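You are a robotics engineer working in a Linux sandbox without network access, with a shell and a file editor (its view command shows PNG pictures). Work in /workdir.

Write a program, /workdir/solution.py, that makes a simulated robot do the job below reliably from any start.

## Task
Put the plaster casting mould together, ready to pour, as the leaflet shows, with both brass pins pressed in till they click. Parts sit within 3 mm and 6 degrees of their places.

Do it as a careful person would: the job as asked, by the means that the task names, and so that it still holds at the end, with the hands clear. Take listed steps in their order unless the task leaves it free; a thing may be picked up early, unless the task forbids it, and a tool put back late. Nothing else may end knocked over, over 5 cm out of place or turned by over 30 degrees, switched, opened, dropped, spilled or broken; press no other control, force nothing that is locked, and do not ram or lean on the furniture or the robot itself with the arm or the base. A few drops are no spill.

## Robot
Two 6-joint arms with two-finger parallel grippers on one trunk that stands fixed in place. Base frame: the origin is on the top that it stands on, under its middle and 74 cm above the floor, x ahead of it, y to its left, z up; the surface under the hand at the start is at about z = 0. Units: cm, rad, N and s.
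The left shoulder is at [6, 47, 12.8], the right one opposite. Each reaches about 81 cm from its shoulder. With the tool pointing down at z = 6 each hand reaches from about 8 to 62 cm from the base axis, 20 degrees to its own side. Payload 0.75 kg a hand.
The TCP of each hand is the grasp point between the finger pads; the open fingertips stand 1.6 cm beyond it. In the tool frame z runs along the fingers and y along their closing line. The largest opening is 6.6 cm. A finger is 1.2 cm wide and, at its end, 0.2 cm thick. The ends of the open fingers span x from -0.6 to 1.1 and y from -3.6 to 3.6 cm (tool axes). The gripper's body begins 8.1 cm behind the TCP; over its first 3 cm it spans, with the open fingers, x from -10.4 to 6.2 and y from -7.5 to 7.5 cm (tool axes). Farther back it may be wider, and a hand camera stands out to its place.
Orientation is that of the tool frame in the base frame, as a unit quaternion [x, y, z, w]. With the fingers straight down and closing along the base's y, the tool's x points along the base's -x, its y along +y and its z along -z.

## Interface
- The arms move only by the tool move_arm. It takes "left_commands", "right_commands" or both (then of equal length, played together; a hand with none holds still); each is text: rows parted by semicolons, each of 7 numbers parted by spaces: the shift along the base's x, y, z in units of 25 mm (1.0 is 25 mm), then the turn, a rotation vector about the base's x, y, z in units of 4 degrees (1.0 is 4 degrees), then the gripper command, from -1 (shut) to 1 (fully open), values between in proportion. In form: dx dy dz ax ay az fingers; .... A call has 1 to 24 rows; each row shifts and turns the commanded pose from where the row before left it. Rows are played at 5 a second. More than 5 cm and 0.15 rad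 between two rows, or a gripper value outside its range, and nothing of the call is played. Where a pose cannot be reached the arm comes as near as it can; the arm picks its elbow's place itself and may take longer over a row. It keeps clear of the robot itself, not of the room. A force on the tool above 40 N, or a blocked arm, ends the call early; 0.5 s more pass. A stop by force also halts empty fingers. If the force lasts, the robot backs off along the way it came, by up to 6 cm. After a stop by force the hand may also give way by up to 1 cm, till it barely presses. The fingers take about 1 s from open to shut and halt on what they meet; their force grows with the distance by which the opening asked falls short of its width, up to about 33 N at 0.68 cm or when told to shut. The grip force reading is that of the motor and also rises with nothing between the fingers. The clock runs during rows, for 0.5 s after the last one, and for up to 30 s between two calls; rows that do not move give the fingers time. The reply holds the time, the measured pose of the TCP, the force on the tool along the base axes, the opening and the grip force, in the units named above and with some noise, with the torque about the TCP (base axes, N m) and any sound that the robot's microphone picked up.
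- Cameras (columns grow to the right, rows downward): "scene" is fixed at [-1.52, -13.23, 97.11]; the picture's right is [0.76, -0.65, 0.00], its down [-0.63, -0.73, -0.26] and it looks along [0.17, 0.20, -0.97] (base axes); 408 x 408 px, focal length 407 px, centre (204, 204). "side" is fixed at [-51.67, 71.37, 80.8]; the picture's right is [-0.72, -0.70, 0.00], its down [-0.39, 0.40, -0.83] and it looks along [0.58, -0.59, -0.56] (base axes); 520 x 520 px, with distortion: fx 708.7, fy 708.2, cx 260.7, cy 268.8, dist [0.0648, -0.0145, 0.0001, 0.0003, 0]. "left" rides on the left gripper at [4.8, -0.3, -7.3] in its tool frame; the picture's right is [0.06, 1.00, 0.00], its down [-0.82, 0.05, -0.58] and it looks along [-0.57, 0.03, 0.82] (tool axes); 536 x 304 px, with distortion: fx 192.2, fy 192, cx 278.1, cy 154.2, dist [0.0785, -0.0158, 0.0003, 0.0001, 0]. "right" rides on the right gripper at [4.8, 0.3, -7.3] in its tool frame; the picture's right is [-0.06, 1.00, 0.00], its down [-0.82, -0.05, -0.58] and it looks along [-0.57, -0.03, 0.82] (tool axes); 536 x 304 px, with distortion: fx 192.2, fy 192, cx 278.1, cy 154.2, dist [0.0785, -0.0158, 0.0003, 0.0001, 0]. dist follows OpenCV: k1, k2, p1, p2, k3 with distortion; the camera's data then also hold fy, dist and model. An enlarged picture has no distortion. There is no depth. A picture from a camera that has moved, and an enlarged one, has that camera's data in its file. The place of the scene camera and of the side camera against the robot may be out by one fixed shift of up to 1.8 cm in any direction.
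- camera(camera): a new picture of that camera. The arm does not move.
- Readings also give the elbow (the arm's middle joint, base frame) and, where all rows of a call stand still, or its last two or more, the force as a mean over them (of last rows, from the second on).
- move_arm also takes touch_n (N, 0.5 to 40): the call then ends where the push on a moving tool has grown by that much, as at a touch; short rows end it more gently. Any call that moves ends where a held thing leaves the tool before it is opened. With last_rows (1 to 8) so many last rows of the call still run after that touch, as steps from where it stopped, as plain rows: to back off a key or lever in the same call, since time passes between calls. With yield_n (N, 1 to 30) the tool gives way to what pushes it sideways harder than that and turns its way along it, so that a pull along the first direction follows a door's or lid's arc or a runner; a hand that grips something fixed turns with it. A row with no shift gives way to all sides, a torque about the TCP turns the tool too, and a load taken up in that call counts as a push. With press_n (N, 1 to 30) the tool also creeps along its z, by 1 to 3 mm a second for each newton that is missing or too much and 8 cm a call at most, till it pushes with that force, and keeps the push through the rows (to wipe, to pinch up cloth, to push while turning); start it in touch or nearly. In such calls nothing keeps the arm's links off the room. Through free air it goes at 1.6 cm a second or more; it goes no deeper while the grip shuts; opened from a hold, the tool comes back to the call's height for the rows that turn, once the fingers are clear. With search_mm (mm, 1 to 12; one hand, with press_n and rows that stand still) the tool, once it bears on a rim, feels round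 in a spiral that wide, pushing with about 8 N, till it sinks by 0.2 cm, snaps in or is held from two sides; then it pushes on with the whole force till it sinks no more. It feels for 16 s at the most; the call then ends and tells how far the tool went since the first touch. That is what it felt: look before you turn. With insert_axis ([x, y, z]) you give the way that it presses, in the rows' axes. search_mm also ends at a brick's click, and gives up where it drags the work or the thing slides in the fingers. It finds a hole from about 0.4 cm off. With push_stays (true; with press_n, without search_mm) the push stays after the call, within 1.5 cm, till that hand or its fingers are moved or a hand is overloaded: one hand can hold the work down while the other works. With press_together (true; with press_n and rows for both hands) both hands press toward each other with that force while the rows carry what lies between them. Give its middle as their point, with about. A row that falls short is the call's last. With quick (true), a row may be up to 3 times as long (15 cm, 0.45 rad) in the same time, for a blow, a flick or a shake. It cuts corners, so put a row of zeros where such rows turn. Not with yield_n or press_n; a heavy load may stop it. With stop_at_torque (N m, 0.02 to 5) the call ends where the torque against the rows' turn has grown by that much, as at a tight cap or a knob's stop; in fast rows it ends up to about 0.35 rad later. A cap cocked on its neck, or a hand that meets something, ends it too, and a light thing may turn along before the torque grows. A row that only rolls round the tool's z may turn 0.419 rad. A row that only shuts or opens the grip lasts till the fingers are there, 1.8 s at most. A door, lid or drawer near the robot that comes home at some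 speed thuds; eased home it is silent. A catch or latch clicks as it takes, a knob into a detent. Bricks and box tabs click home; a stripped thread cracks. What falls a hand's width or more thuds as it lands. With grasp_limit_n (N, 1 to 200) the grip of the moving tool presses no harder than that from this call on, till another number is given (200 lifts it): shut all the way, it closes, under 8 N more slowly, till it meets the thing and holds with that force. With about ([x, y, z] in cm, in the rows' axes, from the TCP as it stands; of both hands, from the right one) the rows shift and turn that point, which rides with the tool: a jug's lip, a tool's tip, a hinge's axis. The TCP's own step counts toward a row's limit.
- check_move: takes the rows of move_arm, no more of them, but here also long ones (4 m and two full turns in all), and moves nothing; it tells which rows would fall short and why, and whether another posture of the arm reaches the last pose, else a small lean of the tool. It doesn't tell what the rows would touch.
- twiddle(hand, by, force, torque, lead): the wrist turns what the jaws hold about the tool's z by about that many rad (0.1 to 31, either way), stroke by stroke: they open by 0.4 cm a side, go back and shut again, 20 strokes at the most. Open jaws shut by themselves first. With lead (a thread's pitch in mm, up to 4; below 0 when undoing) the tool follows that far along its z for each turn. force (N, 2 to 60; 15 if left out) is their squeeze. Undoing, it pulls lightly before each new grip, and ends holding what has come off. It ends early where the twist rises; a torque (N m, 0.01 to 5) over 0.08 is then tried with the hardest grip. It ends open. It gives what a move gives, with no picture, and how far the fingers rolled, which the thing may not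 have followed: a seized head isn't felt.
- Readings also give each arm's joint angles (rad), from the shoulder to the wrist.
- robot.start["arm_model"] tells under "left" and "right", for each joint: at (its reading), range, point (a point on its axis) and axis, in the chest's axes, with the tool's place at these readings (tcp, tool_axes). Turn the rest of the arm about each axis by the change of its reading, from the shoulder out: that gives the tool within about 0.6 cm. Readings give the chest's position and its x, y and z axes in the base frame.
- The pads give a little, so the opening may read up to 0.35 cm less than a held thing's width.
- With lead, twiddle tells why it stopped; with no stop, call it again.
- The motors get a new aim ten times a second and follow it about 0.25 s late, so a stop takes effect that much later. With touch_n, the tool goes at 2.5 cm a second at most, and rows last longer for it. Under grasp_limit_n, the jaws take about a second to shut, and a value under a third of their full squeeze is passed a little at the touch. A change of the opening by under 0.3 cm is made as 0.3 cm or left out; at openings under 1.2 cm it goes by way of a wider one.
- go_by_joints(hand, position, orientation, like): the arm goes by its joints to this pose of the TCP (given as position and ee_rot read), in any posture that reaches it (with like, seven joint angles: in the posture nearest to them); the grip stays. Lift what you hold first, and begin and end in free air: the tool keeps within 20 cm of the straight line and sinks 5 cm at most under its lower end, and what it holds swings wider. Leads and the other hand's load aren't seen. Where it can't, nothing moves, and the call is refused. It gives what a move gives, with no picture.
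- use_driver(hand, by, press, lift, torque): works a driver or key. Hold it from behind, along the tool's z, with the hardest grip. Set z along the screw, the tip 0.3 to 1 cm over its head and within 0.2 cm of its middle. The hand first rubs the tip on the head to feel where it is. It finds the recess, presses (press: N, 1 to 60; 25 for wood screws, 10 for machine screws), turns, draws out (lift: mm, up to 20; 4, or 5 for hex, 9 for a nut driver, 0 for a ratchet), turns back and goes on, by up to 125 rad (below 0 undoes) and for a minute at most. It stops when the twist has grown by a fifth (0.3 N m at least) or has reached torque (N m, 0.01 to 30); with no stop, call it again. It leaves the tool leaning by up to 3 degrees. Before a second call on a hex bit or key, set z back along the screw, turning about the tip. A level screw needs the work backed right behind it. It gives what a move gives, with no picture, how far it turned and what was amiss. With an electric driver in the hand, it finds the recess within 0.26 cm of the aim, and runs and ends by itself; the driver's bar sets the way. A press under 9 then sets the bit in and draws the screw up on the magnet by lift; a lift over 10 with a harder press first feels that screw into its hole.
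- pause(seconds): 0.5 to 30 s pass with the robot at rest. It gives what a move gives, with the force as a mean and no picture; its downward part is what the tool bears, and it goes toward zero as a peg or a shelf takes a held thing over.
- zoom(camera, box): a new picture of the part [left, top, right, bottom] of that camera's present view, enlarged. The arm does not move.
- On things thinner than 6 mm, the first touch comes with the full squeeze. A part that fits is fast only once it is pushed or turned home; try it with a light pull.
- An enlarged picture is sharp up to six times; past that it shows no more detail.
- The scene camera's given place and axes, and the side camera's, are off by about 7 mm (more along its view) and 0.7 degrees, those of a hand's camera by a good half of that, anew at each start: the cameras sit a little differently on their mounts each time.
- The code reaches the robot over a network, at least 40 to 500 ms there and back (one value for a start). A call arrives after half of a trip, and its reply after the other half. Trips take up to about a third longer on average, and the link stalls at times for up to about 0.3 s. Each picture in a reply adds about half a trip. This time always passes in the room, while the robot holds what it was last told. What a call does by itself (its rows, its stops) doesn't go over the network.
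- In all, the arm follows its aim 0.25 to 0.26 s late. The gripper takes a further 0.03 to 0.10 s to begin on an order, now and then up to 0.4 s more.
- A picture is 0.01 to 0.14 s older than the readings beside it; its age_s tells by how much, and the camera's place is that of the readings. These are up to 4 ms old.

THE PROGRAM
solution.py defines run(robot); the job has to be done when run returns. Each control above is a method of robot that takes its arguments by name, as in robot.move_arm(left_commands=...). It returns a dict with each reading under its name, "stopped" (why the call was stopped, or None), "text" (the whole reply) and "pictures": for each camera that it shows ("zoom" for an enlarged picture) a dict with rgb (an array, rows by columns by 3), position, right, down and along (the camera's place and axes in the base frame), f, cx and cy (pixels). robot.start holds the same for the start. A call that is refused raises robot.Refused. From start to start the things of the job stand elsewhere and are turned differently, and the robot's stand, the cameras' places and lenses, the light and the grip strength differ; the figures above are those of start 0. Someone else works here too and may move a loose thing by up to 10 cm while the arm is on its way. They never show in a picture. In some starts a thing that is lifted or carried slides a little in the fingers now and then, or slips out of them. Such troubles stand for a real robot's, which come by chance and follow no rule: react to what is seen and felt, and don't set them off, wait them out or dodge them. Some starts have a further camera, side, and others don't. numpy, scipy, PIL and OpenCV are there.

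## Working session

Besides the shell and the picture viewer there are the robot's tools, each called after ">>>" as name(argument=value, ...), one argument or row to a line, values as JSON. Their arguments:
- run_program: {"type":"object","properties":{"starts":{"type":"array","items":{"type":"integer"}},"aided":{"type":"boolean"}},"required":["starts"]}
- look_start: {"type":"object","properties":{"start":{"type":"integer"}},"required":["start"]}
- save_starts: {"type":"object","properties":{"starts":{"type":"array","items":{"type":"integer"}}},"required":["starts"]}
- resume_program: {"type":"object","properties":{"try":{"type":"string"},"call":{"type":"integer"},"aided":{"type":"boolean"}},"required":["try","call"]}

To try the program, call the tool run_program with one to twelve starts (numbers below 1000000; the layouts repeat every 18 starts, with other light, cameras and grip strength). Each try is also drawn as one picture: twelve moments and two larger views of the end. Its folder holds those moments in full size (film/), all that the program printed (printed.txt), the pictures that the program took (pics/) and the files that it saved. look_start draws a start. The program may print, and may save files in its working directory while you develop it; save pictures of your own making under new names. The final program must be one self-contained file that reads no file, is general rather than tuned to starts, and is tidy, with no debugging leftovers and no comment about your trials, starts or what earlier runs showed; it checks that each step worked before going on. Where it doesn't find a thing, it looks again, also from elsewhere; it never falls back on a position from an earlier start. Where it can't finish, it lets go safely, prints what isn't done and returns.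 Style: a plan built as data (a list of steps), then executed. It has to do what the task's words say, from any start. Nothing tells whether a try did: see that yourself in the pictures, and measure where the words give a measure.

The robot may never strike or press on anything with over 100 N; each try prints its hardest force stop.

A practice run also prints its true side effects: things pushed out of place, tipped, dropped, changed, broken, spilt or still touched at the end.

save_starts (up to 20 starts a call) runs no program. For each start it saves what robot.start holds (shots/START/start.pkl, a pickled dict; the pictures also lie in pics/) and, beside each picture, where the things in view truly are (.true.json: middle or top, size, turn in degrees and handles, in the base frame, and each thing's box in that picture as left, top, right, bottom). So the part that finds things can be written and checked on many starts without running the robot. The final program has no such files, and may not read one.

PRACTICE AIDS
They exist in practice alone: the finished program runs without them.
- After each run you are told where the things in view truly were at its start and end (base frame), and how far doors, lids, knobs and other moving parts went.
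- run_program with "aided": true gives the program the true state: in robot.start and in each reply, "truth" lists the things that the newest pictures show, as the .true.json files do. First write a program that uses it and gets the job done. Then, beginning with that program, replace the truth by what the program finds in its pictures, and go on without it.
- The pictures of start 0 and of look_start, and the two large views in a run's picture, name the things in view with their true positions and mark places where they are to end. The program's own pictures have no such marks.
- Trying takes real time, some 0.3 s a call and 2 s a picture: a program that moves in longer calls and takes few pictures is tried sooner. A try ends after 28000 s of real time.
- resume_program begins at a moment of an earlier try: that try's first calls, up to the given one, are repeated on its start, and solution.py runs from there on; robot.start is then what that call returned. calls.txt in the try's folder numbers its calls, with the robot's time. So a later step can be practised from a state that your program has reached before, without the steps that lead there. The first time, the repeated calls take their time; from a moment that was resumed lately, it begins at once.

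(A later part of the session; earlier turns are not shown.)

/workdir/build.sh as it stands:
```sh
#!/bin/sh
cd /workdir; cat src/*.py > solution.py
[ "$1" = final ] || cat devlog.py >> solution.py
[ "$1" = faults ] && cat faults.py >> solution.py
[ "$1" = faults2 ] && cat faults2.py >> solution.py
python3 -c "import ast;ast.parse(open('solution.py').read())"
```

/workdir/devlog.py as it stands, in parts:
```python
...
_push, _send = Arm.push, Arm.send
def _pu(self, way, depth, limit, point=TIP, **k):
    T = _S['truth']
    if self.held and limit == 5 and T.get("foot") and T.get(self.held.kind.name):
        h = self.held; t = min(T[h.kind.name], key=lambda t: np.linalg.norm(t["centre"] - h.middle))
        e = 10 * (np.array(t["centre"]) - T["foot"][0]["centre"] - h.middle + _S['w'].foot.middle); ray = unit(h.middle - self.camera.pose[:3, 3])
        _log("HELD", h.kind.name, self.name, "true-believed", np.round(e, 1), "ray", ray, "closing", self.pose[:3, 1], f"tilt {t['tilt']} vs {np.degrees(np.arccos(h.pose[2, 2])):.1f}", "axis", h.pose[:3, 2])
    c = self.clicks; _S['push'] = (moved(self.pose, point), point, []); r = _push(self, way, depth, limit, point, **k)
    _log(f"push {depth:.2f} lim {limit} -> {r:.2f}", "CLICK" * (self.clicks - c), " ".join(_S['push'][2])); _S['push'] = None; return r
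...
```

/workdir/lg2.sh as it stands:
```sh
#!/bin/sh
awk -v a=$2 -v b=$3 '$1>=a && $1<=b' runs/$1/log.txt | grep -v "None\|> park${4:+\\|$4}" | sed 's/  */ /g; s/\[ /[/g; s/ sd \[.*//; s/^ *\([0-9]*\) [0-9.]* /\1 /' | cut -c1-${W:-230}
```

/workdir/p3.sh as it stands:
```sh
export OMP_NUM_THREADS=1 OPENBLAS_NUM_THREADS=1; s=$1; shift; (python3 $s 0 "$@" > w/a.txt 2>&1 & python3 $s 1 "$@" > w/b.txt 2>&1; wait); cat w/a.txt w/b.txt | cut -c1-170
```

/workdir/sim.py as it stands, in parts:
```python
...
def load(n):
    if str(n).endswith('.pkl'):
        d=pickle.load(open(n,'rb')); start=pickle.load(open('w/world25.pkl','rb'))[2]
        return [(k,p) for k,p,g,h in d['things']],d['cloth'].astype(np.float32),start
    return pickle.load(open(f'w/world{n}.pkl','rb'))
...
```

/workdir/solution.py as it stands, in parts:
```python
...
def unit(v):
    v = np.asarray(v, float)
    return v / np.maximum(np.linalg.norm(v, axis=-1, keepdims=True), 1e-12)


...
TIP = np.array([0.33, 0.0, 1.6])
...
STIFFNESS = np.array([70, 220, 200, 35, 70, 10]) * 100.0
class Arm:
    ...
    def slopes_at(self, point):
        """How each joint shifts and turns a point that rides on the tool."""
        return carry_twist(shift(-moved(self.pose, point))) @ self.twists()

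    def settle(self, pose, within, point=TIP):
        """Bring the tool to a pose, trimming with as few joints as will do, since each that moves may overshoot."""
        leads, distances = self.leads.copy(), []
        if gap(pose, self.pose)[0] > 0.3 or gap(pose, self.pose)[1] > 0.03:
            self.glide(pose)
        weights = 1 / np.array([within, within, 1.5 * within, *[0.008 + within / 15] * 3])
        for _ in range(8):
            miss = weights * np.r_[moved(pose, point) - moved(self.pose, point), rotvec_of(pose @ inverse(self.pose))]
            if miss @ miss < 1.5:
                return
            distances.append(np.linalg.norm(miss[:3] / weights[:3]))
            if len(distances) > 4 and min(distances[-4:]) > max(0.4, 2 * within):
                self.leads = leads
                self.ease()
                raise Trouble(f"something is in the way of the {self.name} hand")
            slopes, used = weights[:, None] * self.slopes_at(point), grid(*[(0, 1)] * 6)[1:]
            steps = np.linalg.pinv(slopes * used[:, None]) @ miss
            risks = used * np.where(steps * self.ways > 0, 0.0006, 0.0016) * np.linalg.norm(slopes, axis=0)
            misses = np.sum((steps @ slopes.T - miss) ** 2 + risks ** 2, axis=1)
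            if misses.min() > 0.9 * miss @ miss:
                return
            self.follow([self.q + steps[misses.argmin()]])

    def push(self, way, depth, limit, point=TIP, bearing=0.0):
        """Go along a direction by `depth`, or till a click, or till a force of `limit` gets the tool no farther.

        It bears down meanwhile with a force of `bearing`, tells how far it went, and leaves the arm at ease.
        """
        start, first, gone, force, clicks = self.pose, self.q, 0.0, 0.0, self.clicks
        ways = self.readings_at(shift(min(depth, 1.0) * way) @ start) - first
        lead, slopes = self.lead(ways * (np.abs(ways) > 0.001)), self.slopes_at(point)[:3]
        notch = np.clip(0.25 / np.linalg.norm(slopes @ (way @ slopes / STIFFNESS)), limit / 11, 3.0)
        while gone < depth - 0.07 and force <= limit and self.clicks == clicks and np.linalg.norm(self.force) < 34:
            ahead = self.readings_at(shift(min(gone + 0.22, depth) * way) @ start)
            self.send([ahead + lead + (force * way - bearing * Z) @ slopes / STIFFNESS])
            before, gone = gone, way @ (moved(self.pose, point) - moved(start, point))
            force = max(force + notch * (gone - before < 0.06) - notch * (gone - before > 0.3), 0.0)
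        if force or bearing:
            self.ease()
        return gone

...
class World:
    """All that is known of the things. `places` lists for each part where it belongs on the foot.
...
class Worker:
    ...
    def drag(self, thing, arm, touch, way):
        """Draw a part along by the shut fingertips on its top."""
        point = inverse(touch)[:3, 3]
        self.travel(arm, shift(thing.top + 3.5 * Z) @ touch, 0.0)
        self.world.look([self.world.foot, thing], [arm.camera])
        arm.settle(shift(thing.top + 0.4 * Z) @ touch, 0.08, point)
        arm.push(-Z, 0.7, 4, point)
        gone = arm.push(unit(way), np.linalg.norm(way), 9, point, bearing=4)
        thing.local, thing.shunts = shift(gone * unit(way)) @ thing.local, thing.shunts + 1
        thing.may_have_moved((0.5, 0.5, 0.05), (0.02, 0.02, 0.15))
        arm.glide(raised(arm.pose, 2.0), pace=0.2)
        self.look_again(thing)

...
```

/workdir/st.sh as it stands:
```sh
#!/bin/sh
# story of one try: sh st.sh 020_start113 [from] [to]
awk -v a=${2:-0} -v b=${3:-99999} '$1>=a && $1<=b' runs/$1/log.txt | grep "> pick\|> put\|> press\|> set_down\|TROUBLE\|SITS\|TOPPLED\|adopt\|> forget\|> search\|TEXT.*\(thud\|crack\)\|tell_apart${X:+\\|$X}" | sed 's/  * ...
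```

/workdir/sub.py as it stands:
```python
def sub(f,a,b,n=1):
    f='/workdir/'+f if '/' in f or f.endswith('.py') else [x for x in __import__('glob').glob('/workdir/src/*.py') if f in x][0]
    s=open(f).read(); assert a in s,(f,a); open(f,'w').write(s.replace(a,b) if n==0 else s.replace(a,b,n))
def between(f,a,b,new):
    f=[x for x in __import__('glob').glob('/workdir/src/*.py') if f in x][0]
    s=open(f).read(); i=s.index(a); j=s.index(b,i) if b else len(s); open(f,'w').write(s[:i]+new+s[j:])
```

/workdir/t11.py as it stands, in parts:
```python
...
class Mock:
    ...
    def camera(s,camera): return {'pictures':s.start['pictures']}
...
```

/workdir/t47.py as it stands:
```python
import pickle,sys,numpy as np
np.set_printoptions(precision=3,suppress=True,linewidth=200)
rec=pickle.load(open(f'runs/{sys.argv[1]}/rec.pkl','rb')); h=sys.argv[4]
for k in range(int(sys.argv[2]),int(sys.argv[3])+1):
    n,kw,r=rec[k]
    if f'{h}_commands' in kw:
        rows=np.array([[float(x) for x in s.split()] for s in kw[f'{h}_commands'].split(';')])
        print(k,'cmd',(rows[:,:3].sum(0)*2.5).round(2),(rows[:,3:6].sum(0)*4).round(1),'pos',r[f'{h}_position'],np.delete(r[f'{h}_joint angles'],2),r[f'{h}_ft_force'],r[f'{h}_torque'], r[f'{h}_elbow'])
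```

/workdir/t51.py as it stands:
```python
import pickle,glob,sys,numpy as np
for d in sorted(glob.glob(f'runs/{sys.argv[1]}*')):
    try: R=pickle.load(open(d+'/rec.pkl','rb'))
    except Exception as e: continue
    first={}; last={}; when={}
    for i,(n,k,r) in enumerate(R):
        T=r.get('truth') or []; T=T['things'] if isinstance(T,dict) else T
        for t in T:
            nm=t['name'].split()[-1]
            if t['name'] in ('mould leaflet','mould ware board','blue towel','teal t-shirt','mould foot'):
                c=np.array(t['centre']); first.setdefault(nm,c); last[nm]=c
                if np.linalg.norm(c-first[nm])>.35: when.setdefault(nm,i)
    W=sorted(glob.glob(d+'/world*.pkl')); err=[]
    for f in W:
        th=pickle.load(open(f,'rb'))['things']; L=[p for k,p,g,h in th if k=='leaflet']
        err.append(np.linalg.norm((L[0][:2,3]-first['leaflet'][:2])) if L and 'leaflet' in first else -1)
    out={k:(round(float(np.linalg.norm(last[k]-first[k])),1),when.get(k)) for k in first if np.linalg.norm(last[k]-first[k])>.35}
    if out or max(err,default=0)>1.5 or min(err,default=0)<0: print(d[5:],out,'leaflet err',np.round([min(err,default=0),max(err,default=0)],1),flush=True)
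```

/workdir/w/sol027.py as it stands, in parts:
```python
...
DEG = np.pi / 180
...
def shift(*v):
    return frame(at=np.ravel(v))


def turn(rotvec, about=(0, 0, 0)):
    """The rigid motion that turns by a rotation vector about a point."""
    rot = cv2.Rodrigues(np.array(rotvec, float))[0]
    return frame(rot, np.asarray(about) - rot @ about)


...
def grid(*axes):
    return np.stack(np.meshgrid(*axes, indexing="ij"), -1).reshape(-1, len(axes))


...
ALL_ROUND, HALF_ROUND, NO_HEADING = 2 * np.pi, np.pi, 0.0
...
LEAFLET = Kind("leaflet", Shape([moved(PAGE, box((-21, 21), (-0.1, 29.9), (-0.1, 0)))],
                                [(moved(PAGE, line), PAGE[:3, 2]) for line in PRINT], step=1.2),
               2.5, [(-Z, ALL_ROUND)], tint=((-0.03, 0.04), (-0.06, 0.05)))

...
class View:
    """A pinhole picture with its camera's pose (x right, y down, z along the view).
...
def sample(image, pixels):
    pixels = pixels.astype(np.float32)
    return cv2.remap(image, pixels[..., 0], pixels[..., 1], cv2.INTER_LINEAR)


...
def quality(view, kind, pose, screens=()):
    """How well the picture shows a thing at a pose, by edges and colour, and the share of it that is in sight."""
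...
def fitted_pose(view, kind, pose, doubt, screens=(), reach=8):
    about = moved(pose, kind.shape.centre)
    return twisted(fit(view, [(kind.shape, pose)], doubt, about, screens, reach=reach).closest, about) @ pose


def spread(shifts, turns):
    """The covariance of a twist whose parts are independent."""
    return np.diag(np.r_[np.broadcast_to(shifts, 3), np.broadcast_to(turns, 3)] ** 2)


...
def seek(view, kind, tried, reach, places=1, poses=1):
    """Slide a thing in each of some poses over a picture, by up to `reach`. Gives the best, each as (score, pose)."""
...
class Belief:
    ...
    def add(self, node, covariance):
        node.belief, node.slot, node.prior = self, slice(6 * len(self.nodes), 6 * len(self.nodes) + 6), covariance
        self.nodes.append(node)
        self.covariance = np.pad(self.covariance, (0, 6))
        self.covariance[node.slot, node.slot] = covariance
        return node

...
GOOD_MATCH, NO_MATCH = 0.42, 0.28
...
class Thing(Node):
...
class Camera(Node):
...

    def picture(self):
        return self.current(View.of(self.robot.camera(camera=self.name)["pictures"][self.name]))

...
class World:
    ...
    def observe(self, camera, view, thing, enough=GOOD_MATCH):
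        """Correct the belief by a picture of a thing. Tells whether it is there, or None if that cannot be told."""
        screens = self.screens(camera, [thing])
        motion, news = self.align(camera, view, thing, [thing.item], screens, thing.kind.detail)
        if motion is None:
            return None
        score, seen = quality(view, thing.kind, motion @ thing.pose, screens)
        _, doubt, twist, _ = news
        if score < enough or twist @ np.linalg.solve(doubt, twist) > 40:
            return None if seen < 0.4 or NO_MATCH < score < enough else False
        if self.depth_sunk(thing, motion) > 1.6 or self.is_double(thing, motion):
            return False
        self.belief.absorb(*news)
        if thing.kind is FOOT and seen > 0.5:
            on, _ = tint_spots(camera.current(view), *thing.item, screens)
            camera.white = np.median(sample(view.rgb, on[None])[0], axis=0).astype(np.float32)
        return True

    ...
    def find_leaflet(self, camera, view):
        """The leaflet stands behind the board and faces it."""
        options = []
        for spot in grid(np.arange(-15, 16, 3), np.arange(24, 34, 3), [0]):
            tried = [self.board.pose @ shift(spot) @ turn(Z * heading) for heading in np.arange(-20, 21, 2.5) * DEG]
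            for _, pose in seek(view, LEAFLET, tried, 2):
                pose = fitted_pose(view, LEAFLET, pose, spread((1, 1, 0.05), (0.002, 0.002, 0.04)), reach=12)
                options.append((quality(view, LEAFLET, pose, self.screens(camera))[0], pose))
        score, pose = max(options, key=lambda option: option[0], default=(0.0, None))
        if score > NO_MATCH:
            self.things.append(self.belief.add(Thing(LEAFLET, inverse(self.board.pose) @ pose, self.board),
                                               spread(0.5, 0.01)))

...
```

```bash
cd /workdir; cat > e1.py <<'E'
from sub import *
sub('20_','''               2.5, [(-Z, ALL_ROUND)], tint=((-0.03, 0.04), (-0.06, 0.05)))''','''               2.5, [(-Z, ALL_ROUND)])''')
sub('50_','''        if score > NO_MATCH:
            self.things.append(self.belief.add(Thing(LEAFLET''','''        if score > GOOD_MATCH:
            self.things.append(self.belief.add(Thing(LEAFLET''')
sub('50_','''            camera.white = np.median(sample(view.rgb, on[None])[0], axis=0).astype(np.float32)
''','''            camera.learn_white(np.median(sample(view.rgb, on[None])[0], axis=0).astype(np.float32))
''')
sub('50_','''    def picture(self):
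''','''    def learn_white(self, colour):
        """Note how white plaster looks. A fixed camera keeps the brightest look, as shadows have a cast."""
        if self.parent or self.white is None or colour.sum() > self.white.sum():
            self.white = colour

    def picture(self):
''')
E
python3 e1.py; sh p3.sh t52.py | awk '{print $1,$4,$5,$6,$10,$13}' | tr '\n' ';'
python3 - <<'E'
from dev import *
import types
for n in (15,730):
    d=pickle.load(open(f'w/leaf{n}.pkl','rb')); view=View(d['rgb'],d['pose'],d['f'],d['centre'],d['white']); options=[]
    for spot in grid(np.arange(-15, 16, 3), np.arange(24, 34, 3), [0]):
        tried = [d['board'] @ shift(spot) @ turn(Z * heading) for heading in np.arange(-20, 21, 2.5) * DEG]
        for _, pose in seek(view, LEAFLET, tried, 2):
            pose = fitted_pose(view, LEAFLET, pose, spread((1, 1, 0.05), (0.002, 0.002, 0.04)), reach=12)
            options.append((round(float(quality(view, LEAFLET, pose)[0]),2), pose[:3,3].round(1).tolist()))
    print(sorted(options)[::-1][:9])
E
```

```text
018_0 q0.72 e0.72 err0.2 q0.51 13.6);018_2 q0.73 e0.73 err0.4 q0.49 14.0);018_7 q0.73 e0.73 err0.1 q0.47 2.8);019_10 q0.75 e0.75 err0.3 q0.50 2.7);019_12 q0.75 e0.75 err0.3 q0.49 14.3);019_14 q0.74 e0.74 err0.3 q0.53 2.9);019_16 q0.76 e0.76 err0.1 q0.48 2.7);019_3 q0.78 e0.78 err0.4 q0.49 3.1);019_5 q0.77 e0.77 err0.2 q0.51 14.4);020_109 q0.70 e0.70 err0.5 q0.52 3.0);020_113 q0.71 e0.71 err0.3 q0.48 14.6);020_115 q0.75 e0.75 err0.4 q0.50 3.0);020_117 q0.73 e0.73 err0.4 q0.40 13.9);020_120 q0.70 e0.70 err0.3 q0.42 27.6);020_123 q0.71 e0.71 err0.3 q0.45 13.2);018_1 q0.74 e0.74 err0.2 q0.51 2.6);018_6 q0.75 e0.75 err0.1 q0.50 2.7);018_8 q0.76 e0.76 err0.1 q0.57 14.4);019_11 q0.75 e0.75 err0.2 q0.44 13.6);019_13 q0.67 e0.67 err0.3 q0.40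 2.9);019_15 q0.78 e0.78 err0.4 q0.51 3.1);019_17 q0.72 e0.72 err0.2 q0.39 14.4);019_4 q0.69 e0.69 err0.2 q0.42 14.5);019_9 q0.77 e0.77 err0.2 q0.52 2.7);020_111 q0.66 e0.66 err0.5 q0.43 3.1);020_114 q0.73 e0.73 err0.2 q0.52 2.7);020_116 q0.73 e0.73 err0.6 q0.47 10.5);020_119 q0.73 e0.73 err0.2 q0.53 2.8);020_121 q0.73 e0.73 err0.2 q0.48 13.6);020_124 q0.75 e0.75 err0.2 q0.52 13.8);[(0.75, [47.0, 5.3, 0.2]), (0.75, [47.0, 5.3, 0.2]), (0.75, [47.0, 5.3, 0.2]), (0.75, [47.0, 5.3, 0.2]), (0.75, [47.0, 5.3, 0.2]), (0.51, [47.0, -9.0, 0.1]), (0.51, [47.0, -9.0, 0.1]), (0.5, [47.0, -8.3, 0.1]), (0.5, [47.0, -8.3, 0.1])]
[(0.73, [47.0, 6.6, 0.2]), (0.73, [47.0, 6.6, 0.2]), (0.73, [47.0, 6.6, 0.2]), (0.73, [47.0, 6.6, 0.2]), (0.73, [47.0, 6.6, 0.2]), (0.73, [47.0, 6.6, 0.2]), (0.51, [47.0, -7.7, 0.1]), (0.49, [47.0, -7.0, 0.1]), (0.49, [47.0, -7.0, 0.1])]
```

```bash
cd /workdir; W=200 sh lg2.sh 027_start244 456 570 | cut -c1-200 | grep -v "scene \(half\|pin\|collar\|funnel\|foot\)\|side \(half\|pin\|collar\|funnel\|foot\)\|identify" | head -90
```

```text
456 o180 side clamp True q0.87 seen0.75 d1 mm [-0.2 0.2 0.6] deg [-0.1 0.1 -0.2]
456 SITS first clamp [1.1 -1.5 0.5] 0.5deg TRUE [1. -2. 1.] t0 footerr [3. -0. -0.]
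456 > advance second clamp
456 > make_sure clamp@[3.9 26.9 0.9]
456 > pick T(clamp@[3.9 26.9 0.9] cost 11.0 left lean 120 w3.1 stop P([26.4 26.4 2.1] z[-0. -1. 0.] x[-1. 0. 0.]))
456 > travel left P([6.5 25.9 6.5] z[-0.46 0.18 -0.87] x[0.81 -0.32 -0.5 ]) 4.00
459 jaws 4.00 -> 4.0
461 jaws 4.00 -> 4.0
462 o181 left clamp False q-0.01 seen0.98 d0 mm [0.1 0. -0.1] deg [-0. -0. -0.]
463 o182 scene clamp False q0.01 seen0.64 d0 mm [0.4 -0.2 0. ] deg [0. 0.1 0. ]
464 o183 side clamp False q-0.01 seen1.00 d0 mm [-0. 0. 0.1] deg [0. 0. -0.]
464 > forget clamp@[3.9 26.9 0.9]
464 TROUBLE the clamp is not where it was thought to be
464 > take_stock
464 > get_clear right
464 > get_clear left
464 > survey False
476 o189 scene clamp True q0.73 seen0.90 d0 mm [-0. -0. -0.] deg [0. -0. 0.]
486 o193 side clamp True q0.82 seen0.75 d0 mm [-0.1 0.1 -0.1] deg [-0. 0. 0.1]
486 o194 side clamp True q0.81 seen1.00 d0 mm [1.4 2.8 -1.9] deg [0.3 -0.1 0.7]
486 tell_apart side clamp@[1.3 32.4 1.1] [-0.64 0.77 -0. ] -> [-0.64 0.77 -0. ] 
486 adopt clamp@[1.3 32.4 1.1] tilt 90
486 > advance second clamp
486 > make_sure clamp@[1.4 32.8 0.9]
486 > look_again clamp@[1.4 32.8 0.9]
486 > travel left P([6.2 30.7 8.4] z[-0.6 0.22 -0.77] x[-0.72 0.26 0.64]) 6.60
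488 jaws 6.60 -> 6.6
489 o195 left clamp True q0.86 seen1.00 d2 mm [1.2 1.5 -0.8] deg [-0.2 1. -0. ]
489 > drag clamp@[1.5 32.8 0.9] left P([0.8 -0.1 1.4] z[-0.51 0.11 -0.85] x[-0.73 0.47 0.5 ]) [4. 0. 0.]
489 > travel left P([1.3 32. 6.7] z[-0.51 0.11 -0.85] x[-0.73 0.47 0.5 ]) 0.00
490 jaws 0.00 -> 0.0
491 jaws 0.00 -> 0.0
492 o196 left clamp True q0.89 seen0.48 d0 mm [-0.3 -0.1 -0. ] deg [-0.2 0. -0.1]
493 TROUBLE the left arm was stopped: it fell short
493 > take_stock
493 > get_clear right
493 > get_clear left
495 > survey False
507 o202 scene clamp True q0.72 seen0.89 d0 mm [-0. -0. -0.] deg [0. -0. -0.]
507 > advance second clamp
507 > make_sure clamp@[1.5 32.9 0.9]
507 > look_again clamp@[1.5 32.9 0.9]
507 > travel left P([5.2 31.8 9.1] z[-0.32 0.12 -0.94] x[0.88 -0.32 -0.34]) 6.60
510 jaws 6.60 -> 6.6
511 o204 left clamp True q0.85 seen1.00 d1 mm [-0.8 0. 0. ] deg [-0.1 0.4 -0.1]
511 > drag clamp@[1.4 32.9 0.9] left P([0.3 -0.4 1.7] z[-0.54 0.11 -0.83] x[0.82 0.29 -0.49]) [4. 0. 0.]
511 > travel left P([0.7 31.8 7. ] z[-0.54 0.11 -0.83] x[0.82 0.29 -0.49]) 0.00
512 jaws 0.00 -> 0.0
513 jaws 0.00 -> 0.0
514 o205 left clamp True q0.91 seen0.77 d1 mm [-0.4 -0.2 -0.6] deg [0.5 0.3 -0.5]
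515 settle 1 calls miss mm [-0.6 -0.1 0.3] 0.6deg
519 push 0.70 lim 4 -> 0.18 -0,-0,-1.6|1,-0,3 -1,-1,-1.8|2,0,8 -2,-1,-1.8|2,-0,16 -2,-1,-1.3|1,0,1
534 push 4.00 lim 9 -> 4.01 3,-0,-0.7|-2,2,1 6,0,-1.0|-2,3,-0 9,0,-0.8|-2,3,0 12,1,-1.2|-2,3,0 15,0,-1.4|-2,2,0 18,-0,-0.9|-2,2,-0 20,-0,-1.1|-3,3,0 23,0,-1.1|-2,3,0 26,0,-1.2|-3,2,0 28,1,-0.9|-2,2,-1
535 > look_again clamp@[5.4 32.8 0.8]
535 > travel left P([10.6 32.6 8.3] z[-0.64 0. -0.77] x[-0.77 0. 0.64]) 6.60
538 jaws 6.60 -> 6.6
539 o206 left clamp True q0.71 seen1.00 d19 mm [-33.5 -0.9 6.8] deg [-6.9 9.3 2. ]
539 > advance second clamp
539 > make_sure clamp@[2.1 32.7 1.5]
539 > pick T(clamp@[2.1 32.7 1.5] cost 13.9 left lean 120 w3.1 stop P([26.3 10.3 2.1] z[0. 1. 0.] x[1. 0. 0.]))
539 > travel left P([5.3 30.8 6.5] z[-0.49 0.27 -0.83] x[-0.48 0.71 0.51]) 4.00
540 jaws 4.00 -> 4.0
541 jaws 4.00 -> 4.0
542 o207 left clamp True q0.84 seen1.00 d10 mm [-4.4 -0.5 -3.8] deg [5. -4.5 -0.2]
542 > advance second clamp
542 > make_sure clamp@[1.7 32.7 0.9]
542 > look_again clamp@[1.7 32.7 0.9]
542 > travel left P([5.4 29.2 8.4] z[-0.49 0.41 -0.77] x[-0.59 0.49 0.64]) 6.60
544 jaws 6.60 -> 6.6
545 o208 left clamp True q0.86 seen1.00 d1 mm [-0.5 -0.4 -0.5] deg [0.5 0.1 -0.1]
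545 > drag clamp@[1.6 32.7 0.9] left P([0.3 0.2 1.7] z[-0.51 0.11 -0.85] x[0.73 -0.47 -0.5 ]) [4. 0. 0.]
545 > travel left P([1. 32.2 7.1] z[-0.51 0.11 -0.85] x[0.73 -0.47 -0.5 ]) 0.00
546 jaws 0.00 -> 0.0
548 jaws 0.00 -> 0.0
549 o209 left clamp True q0.89 seen0.87 d3 mm [-1.1 0.2 -0.2] deg [0.7 0.1 -0.2]
550 TROUBLE the left arm was stopped: it fell short
550 > take_stock
550 > get_clear right
550 > get_clear left
552 > survey False
564 o215 scene clamp True q0.72 seen0.89 d0 mm [-0. -0. -0.] deg [0. -0. -0.]
564 > advance second clamp
564 > make_sure clamp@[1.5 32.7 0.9]
564 > look_again clamp@[1.5 32.7 0.9]
564 > travel left P([6.7 28.8 7.2] z[-0.49 0.41 -0.77] x[0.59 -0.49 -0.64]) 6.60
567 jaws 6.60 -> 6.6
568 o217 left clamp True q0.81 seen1.00 d1 mm [0.2 0.1 -0.6] deg [-0.5 0.1 0.3]
568 > drag clamp@[1.5 32.7 0.8] left P([0.3 -0.4 1.7] z[-0.54 0.11 -0.83] x[0.82 0.29 -0.49]) [2. 0. 0.]
568 > travel left P([0.8 31.6 7. ] z[-0.54 0.11 -0.83] x[0.82 0.29 -0.49]) 0.00
569 jaws 0.00 -> 0.0
```

```bash
cd /workdir; cat > e1.py <<'E'
from sub import *
sub('40_','''        notch = np.clip(0.25 / np.linalg.norm(slopes @ (way @ slopes / STIFFNESS)), limit / 11, 3.0)
''','''        notch = np.clip(0.25 * self.stiffness(way, point), limit / 11, 3.0)
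''')
sub('40_','''    def settle(self, pose, within, point=TIP):''','''    def stiffness(self, way, point):
        """The force along a direction at which a point on the tool gives by a centimetre."""
        slopes = self.slopes_at(point)[:3]
        return 1 / np.linalg.norm(slopes @ (way @ slopes / STIFFNESS))

    def settle(self, pose, within, point=TIP):''')
sub('70_','''        gone = arm.push(unit(way), np.linalg.norm(way), 9, point, bearing=4)
''','''        bearing = min(3 + 0.2 * arm.stiffness(Z, point), 14)
        gone = arm.push(unit(way), np.linalg.norm(way), bearing + 5, point, bearing)
''')
sub('devlog.py','def _pu(self, way, depth, limit, point=TIP, **k):','def _pu(self, way, depth, limit, point=TIP, *a, **k):')
sub('devlog.py','r = _push(self, way, depth, limit, point, **k)','r = _push(self, way, depth, limit, point, *a, **k)')
E
python3 e1.py; cat > resume.py <<'E'

_run2 = run
class _Resumed:
    def __init__(s, robot):
        s.r = robot; s.start = dict(robot.pause(seconds=0.5)); s.start["pictures"] = {}
        for c in ("scene", "side", "left", "right"):
            try: s.start["pictures"][c] = robot.camera(camera=c)["pictures"][c]
            except robot.Refused: pass
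    def __getattr__(s, n): return getattr(s.r, n)
def run(robot): _run2(_Resumed(robot))
E
sh build.sh; cat resume.py >> solution.py
python3 - <<'E'
from dev import *
import types,sim
things,cloth,start=sim.load('runs/027_start244/world0493.pkl'); d=pickle.load(open('runs/027_start244/world0493.pkl','rb'))
w=World(types.SimpleNamespace(start=start),[]); a=w.arms[1]; a.q,a.offsets=d['arms'][1][:2]; print(a.q,a.pose[:3,3],a.stiffness(Z,TIP),a.stiffness(X,TIP))
E
python3 t47.py 027_start244 490 494 left | cut -c1-260; grep "^ *49[23] " runs/027_start244/log.txt | grep TEXT; sed -n 484,488p runs/027_start244/calls.txt
```

```text
[ 1.25 -0.28  2.67  0.55  1.13  0.51] [ 1.22 32.11  4.38] 16.1013090361989 8.931895486610934
490 cmd [0. 0. 0.] [0. 0. 0.] pos [6.0, 30.61, 8.84] [ 1.033 -0.168  2.436  0.436  1.456  0.604] [1.0, 0.2, -0.2] [-0.06, 0.07, -0.02] [6.42, 46.3, 43.42]
491 cmd [-5.03  1.65 -2.05] [-11.8  -4.4  -6.8] pos [1.06, 32.28, 6.85] [ 1.248 -0.365  2.635  0.52   1.232  0.565] [1.8, -2.7, -0.6] [0.12, 0.0, 0.02] [4.4, 51.89, 43.0]
493 cmd [-0.07  0.02 -3.37] [ 0.8  0.2 -0. ] pos [1.0, 32.22, 4.54] [ 1.253 -0.281  2.672  0.546  1.126  0.508] [1.0, -0.1, 2.3] [0.06, 0.0, -0.01] [5.2, 49.49, 43.29]
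494 cmd [ 2.29 -0.97  3.87] [-1.5 -0.6  0.4] pos [2.98, 31.65, 8.05] [ 1.162 -0.358  2.578  0.48   1.302  0.517] [0.4, -0.4, -3.5] [-0.13, -0.02, -0.01] [4.09, 51.49, 43.0]
484 923.8 s zoom
485 924.1 s zoom
486 924.5 s zoom
487 946.2 s move_arm
488 948.1 s move_arm
```

```bash
cd /workdir; cp src_026/40_arm.py src/40_arm.py; cat > e1.py <<'E'
from sub import *
sub('70_','''        bearing = min(3 + 0.2 * arm.stiffness(Z, point), 14)
        gone = arm.push(unit(way), np.linalg.norm(way), bearing + 5, point, bearing)
''','''        gone = arm.push(unit(way), np.linalg.norm(way), 13, point, bearing=9)
''')
E
python3 e1.py; sh build.sh; cat resume.py >> solution.py
```

```text
(no output)
```

>>> resume_program(
  try="027_start244",
  call=486,
  aided=true,
)

```text
start 244: the program ran to its end; ended at 4444 s after 1344 calls; force stops 0; side effects: none; picture: runs/028_start244/film.png
truly, at the start (base frame, cm): mould foot middle [15.0, -2.5, 2.6], turned -90.0 degrees; mould half middle [2.3, -21.0, 5.7], turned 118.0 degrees; seam clamp middle [3.5, 26.7, 1.5], turned -120.0 degrees; mould half middle [16.3, 14.3, 6.3], turned 32.0 degrees; seam clamp middle [29.8, 27.5, 3.2], turned 121.0 degrees; plaster collar middle [31.5, -25.6, 2.8], turned -161.0 degrees; slip funnel middle [18.7, -24.6, 3.6], turned 27.0 degrees; locating pin middle [31.6, -18.2, 1.8], turned 119.0 degrees; locating pin middle [31.4, -12.5, 1.8], turned -141.0 degrees; mould leaflet middle [46.3, 6.6, 13.3], turned -90.0 degrees; mould ware board middle [19.0, -2.5, 1.9], turned -90.0 degrees; blue towel middle [37.7, 44.1, 1.9], its own corners [[43.4, 52.3, 0.1], [48.4, 37.6, 0.2], [38.8, 36.6, 2.9], [26.3, 48.1, 0.1]], 25% lying open; teal t-shirt middle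 [31.8, -51.5, 3.5], its own corners (two of the hem, then the upper outer ends) [[23.8, -50.9, 0.2], [31.7, -48.9, 0.1], [33.6, -61.3, 0.1], [25.8, -44.2, 0.3]], the middle of its top edge [41.1, -56.7, 0.2], 18% lying open
truly, at the end (base frame, cm): mould foot middle [15.1, -2.8, 2.6], turned -91.0 degrees; mould half middle [15.1, -6.2, 9.1], turned -92.0 degrees; seam clamp middle [20.3, -2.9, 7.8], turned 89.0 degrees; mould half middle [15.1, 0.8, 9.1], turned 88.0 degrees; seam clamp middle [10.0, -2.6, 7.8], turned -92.0 degrees; plaster collar middle [15.1, -2.8, 15.1], turned 57.0 degrees; slip funnel middle [15.1, -2.9, 17.1], turned 178.0 degrees; locating pin middle [15.0, -8.2, 4.6], turned -62.0 degrees; teal t-shirt middle [31.8, -51.5, 3.5], its own corners (two of the hem, then the upper outer ends) [[23.8, -50.9, 0.2], [31.7, -48.9, 0.1], [33.6, -61.3, 0.1], [25.8, -44.2, 0.3]], the middle of its top edge [41.1, -56.7, 0.2], 18% lying open; blue towel middle [37.7, 44.1, 1.9], its own corners [[43.4, 52.3, 0.1], [48.4, 37.6, 0.2], [38.8, 36.6, 2.9], [26.3, 48.1, 0.1]], 25% lying open
Looking afresh, since the left hand does not make out the foot
Looking afresh, since the left hand does not make out the foot
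Looking afresh, since the right hand does not make out the foot
Looking afresh, since the first pin is not to be found
Looking afresh, since the first pin is not to be found
Looking afresh, since no way was found to bring the first pin
Looking afresh, since no way was found to bring the first pin
Looking afresh, since no way was found to bring the first pin
Looking afresh, since no way was found to bring the first pin
Looking afresh, since the left hand does not make out the foot
Looking afresh, since the pin is not where it was thought to be
Looking afresh, since the fingers did not get the half
Looking afresh, since the fingers did not get the half
Looking afresh, since the half has gone from under the hand
Looking afresh, since the first half is not to be found
Looking afresh, since the half has gone from under the hand
Looking afresh, since the half is not where it was thought to be
Looking afresh, since the clamp is not where it was thought to be
Looking afresh, since the left arm was stopped: it fell short
Looking afresh, since the left arm was stopped: it fell short
Looking afresh, since the left arm was stopped: stopped in row 8 (left hand): the held thing left the tool; the commanded pose is now the measured one
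Looking afresh, since the right arm was stopped: stopped in row 8 (right hand): the held thing left the tool; the commanded pose is now the measured one
Looking afresh, since the right arm was stopped: stopped in row 9 (right hand): the held thing left the tool; the commanded pose is now the measured one
The mould is together and ready to pour.
cpu 1856
```

```bash
cd /workdir; grep -n "> drag\|lim 13\|TROUBLE\|> look_again\|> pick T(clamp\|> pick T(half" runs/028_start244/log.txt | sed 's/  */ /g' | cut -c1-230 | tail -42; python3 t51.py 028
```

```text
806: 309 1899.7 TROUBLE no way was found to bring the first pin
864: 338 1949.5 > look_again pin@[-8.9 14.5 2. ]
866: 339 1949.5 TROUBLE no way was found to bring the first pin
924: 369 2000.2 > look_again pin@[-9. 14.4 2. ]
926: 370 2000.2 TROUBLE no way was found to bring the first pin
1034: 425 2131.3 > look_again pin@[-9.5 -4.2 2. ]
1036: 426 2131.3 TROUBLE no way was found to bring the first pin
1165: 469 2273.0 TROUBLE the left hand does not make out the foot
1340: 537 2451.4 TROUBLE the pin is not where it was thought to be
1458: 575 2576.3 > pick T(half@[ 39.6 -21.6 3.3] cost 14.6 right lean 90 w2.6 stop P([14.4 21.2 1.2] z[0. 0. 1.] x[0.77 0.64 0. ]))
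1470: 592 2617.3 TROUBLE the fingers did not get the half
1533: 610 2624.8 > pick T(half@[ 39. -21.8 3.3] cost 16.3 right lean 90 w2.6 stop P([14.4 21.1 1.2] z[0. 0. 1.] x[0.77 0.64 0. ]))
1544: 630 2714.4 TROUBLE the fingers did not get the half
1606: 647 2721.8 > pick T(half@[ 38.7 -22. 3.3] cost 20.5 right lean 90 w2.6 stop P([16.8 22.1 1.2] z[0. 0. 1.] x[0.94 0.34 0. ]))
1612: 651 2791.0 TROUBLE the half has gone from under the hand
1978: 717 3322.4 TROUBLE the first half is not to be found
2038: 734 3360.5 > pick T(half@[ 40.4 -22. 3.3] cost 21.7 right lean 90 w2.6 stop P([14.4 21.1 1.2] z[0. 0. 1.] x[0.77 0.64 0. ]))
2045: 739 3435.5 TROUBLE the half has gone from under the hand
2078: 751 3443.0 > look_again half@[-0.5 35.6 5.9]
2084: 755 3469.4 TROUBLE the half is not where it was thought to be
2105: 770 3476.2 > look_again clamp@[-4.5 8.1 1.5]
2108: 773 3476.2 TROUBLE the clamp is not where it was thought to be
2141: 793 3476.2 > look_again clamp@[ 1.2 32.6 0.9]
2145: 796 3525.0 > drag clamp@[ 1.3 32.7 0.9] left P([ 0.8 -0.1 1.4] z[-0.51 0.11 -0.85] x[-0.73 0.47 0.5 ]) [4. 0. 0.]
2150: 800 3533.5 TROUBLE the left arm was stopped: it fell short
2166: 814 3543.5 > look_again clamp@[ 1.4 32.7 0.9]
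2170: 818 3560.2 > drag clamp@[ 1.3 32.8 0.9] left P([0.3 0.2 1.7] z[-0.51 0.11 -0.85] x[ 0.73 -0.47 -0.5 ]) [4. 0. 0.]
2175: 822 3568.3 TROUBLE the left arm was stopped: it fell short
2191: 836 3581.6 > look_again clamp@[ 1.4 32.8 0.8]
2195: 839 3594.8 > drag clamp@[ 1.4 32.8 0.8] left P([ 0.8 -0.2 1.4] z[-0.54 0.11 -0.83] x[-0.82 -0.29 0.49]) [4. 0. 0.]
2201: 858 3625.1 push 4.00 lim 13 -> 4.13 5,2,-2.9|-2,3,6 10,2,-3.8|-3,2,0 15,2,-3.5|-2,2,0 20,2,-4.4|-2,2,0 24,2,-4.0|-3,3,1 28,3,-3.5|-3,2,2 31,3,-3.6|-4,3,3 35,3,-3.6|-3,2,3 38,2,-3.4|-4,3,3 41,3,-3.4|-4,2,3 41,3,-3.4|0,0,2
2202: 859 3627.5 > look_again clamp@[ 5.5 32.8 0.8]
2208: 862 3632.4 > pick T(clamp@[ 3.2 32.5 0.8] cost 12.7 left lean 135 w3.1 stop P([26.1 26.3 2.1] z[-0. -1. 0.] x[-1. 0. 0.]))
2220: 876 3666.7 TROUBLE the left arm was stopped: stopped in row 8 (left hand): the held thing left the tool; the commanded pose is now the measured one
2273: 910 3737.9 > pick T(clamp@[ 3.8 31.7 1.4] cost 15.8 left lean 150 w3.1 stop P([19.1 26.3 2.1] z[-0. -1. 0.] x[-1. 0. 0.]))
2294: 949 3829.4 > pick T(clamp@[19.1 24.4 2.1] cost 5.1 right lean 45 w3.1 )
2301: 955 3849.4 > pick T(clamp@[18.6 24.6 2.1] cost 6.5 left lean 60 w3.1 stop P([26.1 12.3 1.2] z[0. 0. 1.] x[1. 0. 0.]))
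2322: 987 3916.5 > pick T(clamp@[26.2 12.2 3.2] cost 0.5 right lean 23 w3.1 )
2333:1007 3954.2 TROUBLE the right arm was stopped: stopped in row 8 (right hand): the held thing left the tool; the commanded pose is now the measured one
2353:1021 3964.9 > pick T(clamp@[26.3 12.1 3.2] cost 0.7 right lean 23 w3.1 )
2483:1140 4155.4 > pick T(clamp@[20.4 -3.3 7.6] cost 0.4 right lean 23 w3.1 )
2620:1245 4315.7 TROUBLE the right arm was stopped: stopped in row 9 (right hand): the held thing left the tool; the commanded pose is now the measured one
028_start244 {} leaflet err [0.1 3.2]
```

```bash
cd /workdir; for s in 241 248 249 258; do echo == $s; X="> drag" W=100 sh st.sh 027_start$s 40 | grep -v "adopt\|tell_apart\|> put"; done
```

```text
== 241
92 SITS first pin [-0.2 -0.1 10. ] 0.2deg TRUE [0. 1. 10.] t1
92 > press pin@[55.2 -1.4 5.6]
109 SITS first pin [0. 0. 0.] 0.0deg TRUE [0. 1. -0.] t1
109 (pin@[46. -12.1 1.8] cost 3.1 right lean 70 w1.2 )
156 SITS second pin [-0.1 0. 6. ] 0.0deg TRUE [0. 0. 6.] t0
156 > press pin@[55.1 -12.2 5.1]
183 SITS second pin [0.9 0.4 4.7] 0.3deg TRUE [1. 0. 4.] t2
183 > press pin@[55.1 -12.1 5. ]
203 SITS second pin [0. 0. 0.] 0.0deg TRUE [0. 0. 0.] t1
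203 (half@[63.1 -30.8 6.2] cost 6.5 right lean 60 w5.2 stop P([48.6 -32.7 1.2]
223 > set_down right 3 poses
244 (half@[46.8 -29.8 6.3] cost 0.4 right lean 60 w5.2 )
294 SITS first half [-0.2 -0.7 0.4] 0.4deg TRUE [0. -0. -0.] t0
294 (half@[68.6 11.3 5.6] cost 9.2 left lean 60 w5.2 stop P([46.3 14.8 1.2]
299 (half@[68.9 11.1 5.5] cost 14.1 left lean 60 w5.2 stop P([46.5 14.7 1.2]
301 (half@[68.9 11.1 5.5] cost 16.2 left lean 60 w5.2 stop P([55.1 18. 1.2]
316 > set_down left 2 poses
334 (half@[58.7 17.9 6.3] cost 7.1 left lean 20 w5.2 stop P([46.5 14.8 1.2]
350 > set_down left 1 poses
370 (half@[46.3 11. 6.3] cost 1.9 right lean 70 w5.2 )
431 SITS second half [0.2 -0.4 0.3] 0.2deg TRUE [0. -1. 0.] t0
433 (clamp@[52.2 -23.4 3.2] cost 0.3 right lean 23 w3.1 )
496 SITS first clamp [-0.3 -3.1 0.7] 0.2deg TRUE [-1. -2. 0.] t0
496 > press clamp@[50.4 -6.9 7.8]
525 SITS first clamp [0. -2.9 0.3] 0.6deg TRUE [0. -2. 0.] t0
525 > press clamp@[50.4 -6.8 7.8]
548 SITS first clamp [-0.1 -2.5 0.4] 0.2deg TRUE [0. -1. 0.] t0
548 > press clamp@[50.4 -6.8 7.8]
569 SITS first clamp [-0.2 -2.4 0.4] 0.2deg TRUE [0. -1. 0.] t0
569 (clamp@[50.4 -6.9 7.8] cost 1.0 right lean 30 w3.1 )
654 SITS first clamp [0.7 0.3 -0.1] 1.2deg TRUE [-1. 1. 0.] t0
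654 (clamp@[38.9 -44.9 1.5] cost 8.7 right lean 90 w1.8 )
703 SITS second clamp [-0.8 0.6 0.1] 0.4deg TRUE [-1. 2. 1.] t0
703 (collar@[52.4 7.1 2.8] cost 3.9 left lean 60 w5.4 )
768 SITS collar [0. 0. 0.3] 0.4deg TRUE [-1. 1. -0.] t0
768 (funnel@[40.9 8.6 3.7] cost 0.3 right lean 45 w5.45 )
827 SITS funnel [1.9 -0.1 0.8] 0.5deg TRUE [1. 0. -0.] t0
836 (funnel@[55.3 -6.7 17.2] cost 0.5 right lean 60 w5.45 )
902 SITS funnel [1.3 -1.4 0.7] 0.4deg TRUE [1. -1. -0.] t0
== 248
65 > set_down right 4 poses
84 (pin@[61. -36.7 1.8] cost 1.8 right lean 47 w1.2 )
146 SITS first pin [0.4 -0. 5.1] 0.0deg TRUE [0. 0. 5.] t1
146 > press pin@[55.5 -2.4 5.1]
165 SITS first pin [0. 0. 0.] 0.0deg TRUE [-0. 0. 0.] t0
165 (pin@[38.8 -6.9 1.7] cost 10.7 right lean 60 w1.2 )
178 TROUBLE something is in the way of the right hand
188 (pin@[38.7 -6.9 1.6] cost 12.3 right lean 60 w1.2 )
254 SITS second pin [1.8 0.4 10.9] 4.1deg TRUE [2. 1. 11.] t175
254 > press pin@[55.4 -13. 5.7]
278 SITS second pin [0. 0. 0.] 0.0deg TRUE [1. -0. 0.] t179
278 (half@[52.8 -26.1 6.3] cost 0.4 right lean 60 w5.2 )
335 SITS first half [-0.8 0.1 -0. ] 0.1deg TRUE [-1. 0. -0.] t0
335 (half@[61.5 15.2 6.4] cost 9.4 left lean 40 w5.2 stop P([49.3 9.3 1.2]
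352 > set_down left 1 poses
369 (half@[47.5 6.1 6.3] cost 3.5 right lean 50 w5.2 )
434 SITS second half [0.6 0.2 -0.2] 0.3deg TRUE [0. -0. 0.] t0
436 (clamp@[43.4 -38.7 3.2] cost 0.6 right lean 30 w3.1 )
486 SITS first clamp [-0.4 -0.1 -0.5] 0.5deg TRUE [-1. -1. 1.] t0
486 (clamp@[41.4 -29.3 3.2] cost 7.3 right lean 60 w1.8 )
504 TROUBLE the second clamp cannot be put in as it is held
505 > set_down right
528 (clamp@[44.3 -34.9 2.7] cost 4.0 right lean 75 w1.8 )
593 SITS second clamp [-0.7 0.1 0.3] 0.3deg TRUE [-1. -1. 0.] t0
593 (collar@[42.9 16.6 2.8] cost 4.2 left lean 60 w5.4 )
658 SITS collar [-0.3 -0.9 -0.2] 0.1deg TRUE [0. -0. -1.] t0
658 (funnel@[50.8 12.4 3.6] cost 2.7 left lean 60 w5.45 )
804 SITS funnel [1.4 -0.4 0.8] 0.3deg TRUE [2. -0. -0.] t0
== 249
40 (pin@[45.3 -11.6 1.8] cost 9.9 right lean 70 w1.2 )
103 SITS first pin [-0.4 0.4 5.1] 0.5deg TRUE [0. 1. 5.] t178
103 > press pin@[55.4 -3.6 5.1]
126 SITS first pin [0. 0. 0.] 0.0deg TRUE [0. 1. -0.] t177
126 (funnel@[44.5 6.8 3.6] cost 24.6 right lean 45 w5.45 stop P([44.8 -34.5 1.2]
131 > forget funnel@[44.5 6.9 3.6]
131 TROUBLE the funnel is not where it was thought to be
140 (pin@[50.9 1.4 1.8] cost 17.6 left lean 90 w4.0 stop P([42.6 5.7 1.8]
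144 (pin@[51. 0.9 1.9] cost 20.6 left lean 70 w1.2 stop P([42.1 5.9 1.8]
173 > set_down left 1 poses
192 (pin@[43.1 7.6 1.8] cost 8.8 right lean 47 w1.2 )
198 (pin@[43.1 7.5 1.8] cost 13.5 right lean 54 w1.2 )
257 SITS second pin [2.5 -0.1 10.8] 6.8deg TRUE [3. -1. 11.] t7
257 > press pin@[54.9 -14.2 5.6]
279 SITS second pin [0. 0. 0.] 0.0deg TRUE [-0. -1. -0.] t0
279 (half@[59.7 -41.5 6.3] cost 5.5 right lean 30 w5.2 stop P([45.6 -36.5 1.2]
301 > set_down right 9 poses
318 (half@[43.7 -33.5 6.3] cost 0.3 right lean 50 w5.2 )
395 SITS first half [-0.3 -0.8 0.3] 0.7deg TRUE [-0. -1. 0.] t0
395 (half@[57.4 16.3 6.3] cost 8.5 left lean 50 w5.2 stop P([48.7 8.4 1.2]
419 > set_down left 1 poses
428 TROUBLE something is in the way of the left hand
430 > set_down left
457 (half@[45.1 17.7 6.3] cost 19.1 left lean 20 w5.2 stop P([51.6 3. 1.2]
478 > set_down left 1 poses
501 (half@[48.8 5.6 6.3] cost 13.0 right lean 40 w2.6 stop P([59.5 -23.9 1.2]
523 > set_down right 11 poses
545 (half@[56.9 -22.3 6.3] cost 0.5 right lean 40 w5.2 )
602 SITS second half [0.6 -0.6 0.1] 0.3deg TRUE [-0. -1. -0.] t0
604 (clamp@[49.3 -27.2 3.2] cost 0.1 right lean 23 w3.1 )
679 SITS first clamp [-0.5 -3.1 -0.2] 0.3deg TRUE [-0. -2. 0.] t0
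679 > press clamp@[50.4 -8.8 7.7]
706 SITS first clamp [-0.4 -2.8 -0.4] 0.2deg TRUE [-0. -2. 0.] t0
706 > press clamp@[50.3 -8.8 7.7]
728 SITS first clamp [-0.5 -2.5 -0.2] 0.0deg TRUE [-2. -2. 1.] t0
728 > press clamp@[50.3 -8.8 7.7]
756 SITS first clamp [-0.8 -2.5 0.1] 0.2deg TRUE [-1. -2. 1.] t0
756 (clamp@[50.3 -8.8 7.7] cost 1.5 right lean 30 w3.1 )
812 SITS first clamp [0.7 -2.7 -0.3] 0.3deg TRUE [1. -2. 0.] t0
812 > press clamp@[50.4 -8.7 7.7]
833 SITS first clamp [0.7 -2.9 -0.2] 0.2deg TRUE [1. -2. 0.] t0
833 > press clamp@[50.4 -8.7 7.7]
858 SITS first clamp [-0.1 -2.2 -0.2] 0.2deg TRUE [-0. -1. 0.] t0
858 > press clamp@[50.3 -8.8 7.7]
882 SITS first clamp [0.2 -1.9 -0.2] 0.3deg TRUE [1. -1. 0.] t0
882 (clamp@[54.3 -31.6 3.1] cost 7.1 right lean 60 w1.8 )
935 SITS second clamp [-0.5 -1.5 0.3] 1.1deg TRUE [-0. -2. 1.] t0
935 (collar@[61.8 4. 2.8] cost 5.9 left lean 60 w5.4 )
999 SITS collar [-0.2 -1.1 0.1] 0.1deg TRUE [0. -1. -1.] t0
999 (funnel@[48.8 12.3 3.6] cost 8.1 left lean 75 w5.45 )
1002 (funnel@[48.8 12.4 3.6] cost 4.4 left lean 75 w5.45 )
1008 > forget funnel@[48.8 12.4 3.6]
1008 TROUBLE the funnel is not where it was thought to be
1017 (funnel@[50.5 12.3 3.1] cost 3.4 left lean 90 w5.45 )
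1079 SITS funnel [-1. 0.1 0.2] 0.1deg TRUE [-1. 0. -0.] t0
== 258
50 (pin@[44.3 16.5 1.8] cost 6.7 left lean 60 w1.2 )
108 SITS first pin [1. -0.6 10.6] 0.7deg TRUE [1. -1. 11.] t2
108 > press pin@[55.9 -2.2 5.6]
129 SITS first pin [0. 0. 0.] 0.0deg TRUE [-0. 0. 0.] t1
129 (funnel@[39.7 -13.9 3.6] cost 9.5 left lean 60 w5.45 stop P([48.8 18.4 2. ]
134 (funnel@[39.7 -14. 3.7] cost 9.7 left lean 45 w5.45 stop P([53.9 16.6 2. ]
148 > set_down left 14 poses
173 (pin@[35.7 -14.2 0.6] cost 2.1 right lean 70 w1.2 )
237 SITS second pin [-0.2 -0.4 5.3] 0.2deg TRUE [-0. 0. 5.] t179
237 > press pin@[55.9 -13.1 5.1]
256 SITS second pin [0. 0. 0.] 0.0deg TRUE [-0. 1. -0.] t180
256 (half@[61.6 -32.7 6.3] cost 5.5 right lean 20 w5.2 stop P([47.6 -35.7 1.2]
279 > set_down right 8 poses
296 (half@[46. -32.7 6.3] cost 0.5 right lean 60 w5.2 )
351 SITS first half [0.6 -0.8 0.2] 0.4deg TRUE [1. -1. -0.] t0
351 (half@[61.7 8.4 6.3] cost 19.4 left lean 40 w2.6 stop P([56.7 11.4 1.2]
374 > set_down left 1 poses
392 (half@[55.1 8.2 6.3] cost 8.0 right lean 60 w5.2 )
461 SITS second half [0.6 -0.2 -0.2] 0.1deg TRUE [0. 0. 0.] t0
461 (clamp@[42.1 -26.1 3.2] cost 0.6 right lean 30 w3.1 )
531 SITS first clamp [-1. -1.1 -0.4] 0.5deg TRUE [0. -2. 1.] t0
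531 (clamp@[40.5 -46.8 0.8] cost 17.9 right lean 105 w3.1 stop P([47.2 -33.1 2.1]
551 > set_down right 163 poses
568 (clamp@[46. -34.6 2.1] cost 11.9 right lean 90 w4.0 stop P([59.9 -32.9 2.8]
585 > set_down right 15 poses
604 (clamp@[59.2 -34.7 2.8] cost 4.1 right lean 75 w1.8 )
656 SITS second clamp [0.6 -1.2 0.3] 1.0deg TRUE [1. -2. 0.] t0
656 (collar@[46.7 10.3 2.8] cost 5.4 left lean 60 w5.4 )
720 SITS collar [0.9 1.3 0.4] 0.1deg TRUE [0. 1. -0.] t0
720 (funnel@[53.7 18.8 3.1] cost 1.9 left lean 60 w5.45 )
765 TROUBLE the left arm cannot go straight there
766 > set_down left
794 (funnel@[44.9 19.5 3.1] cost 2.1 left lean 60 w5.45 )
853 SITS funnel [2.5 1.2 0.5] 0.1deg TRUE [2. 1. -0.] t0
853 (funnel@[55.8 -7.4 17.2] cost 0.3 right lean 45 w5.45 )
915 SITS funnel [0.5 2.2 0.7] 0.6deg TRUE [0. 3. -0.] t0
```

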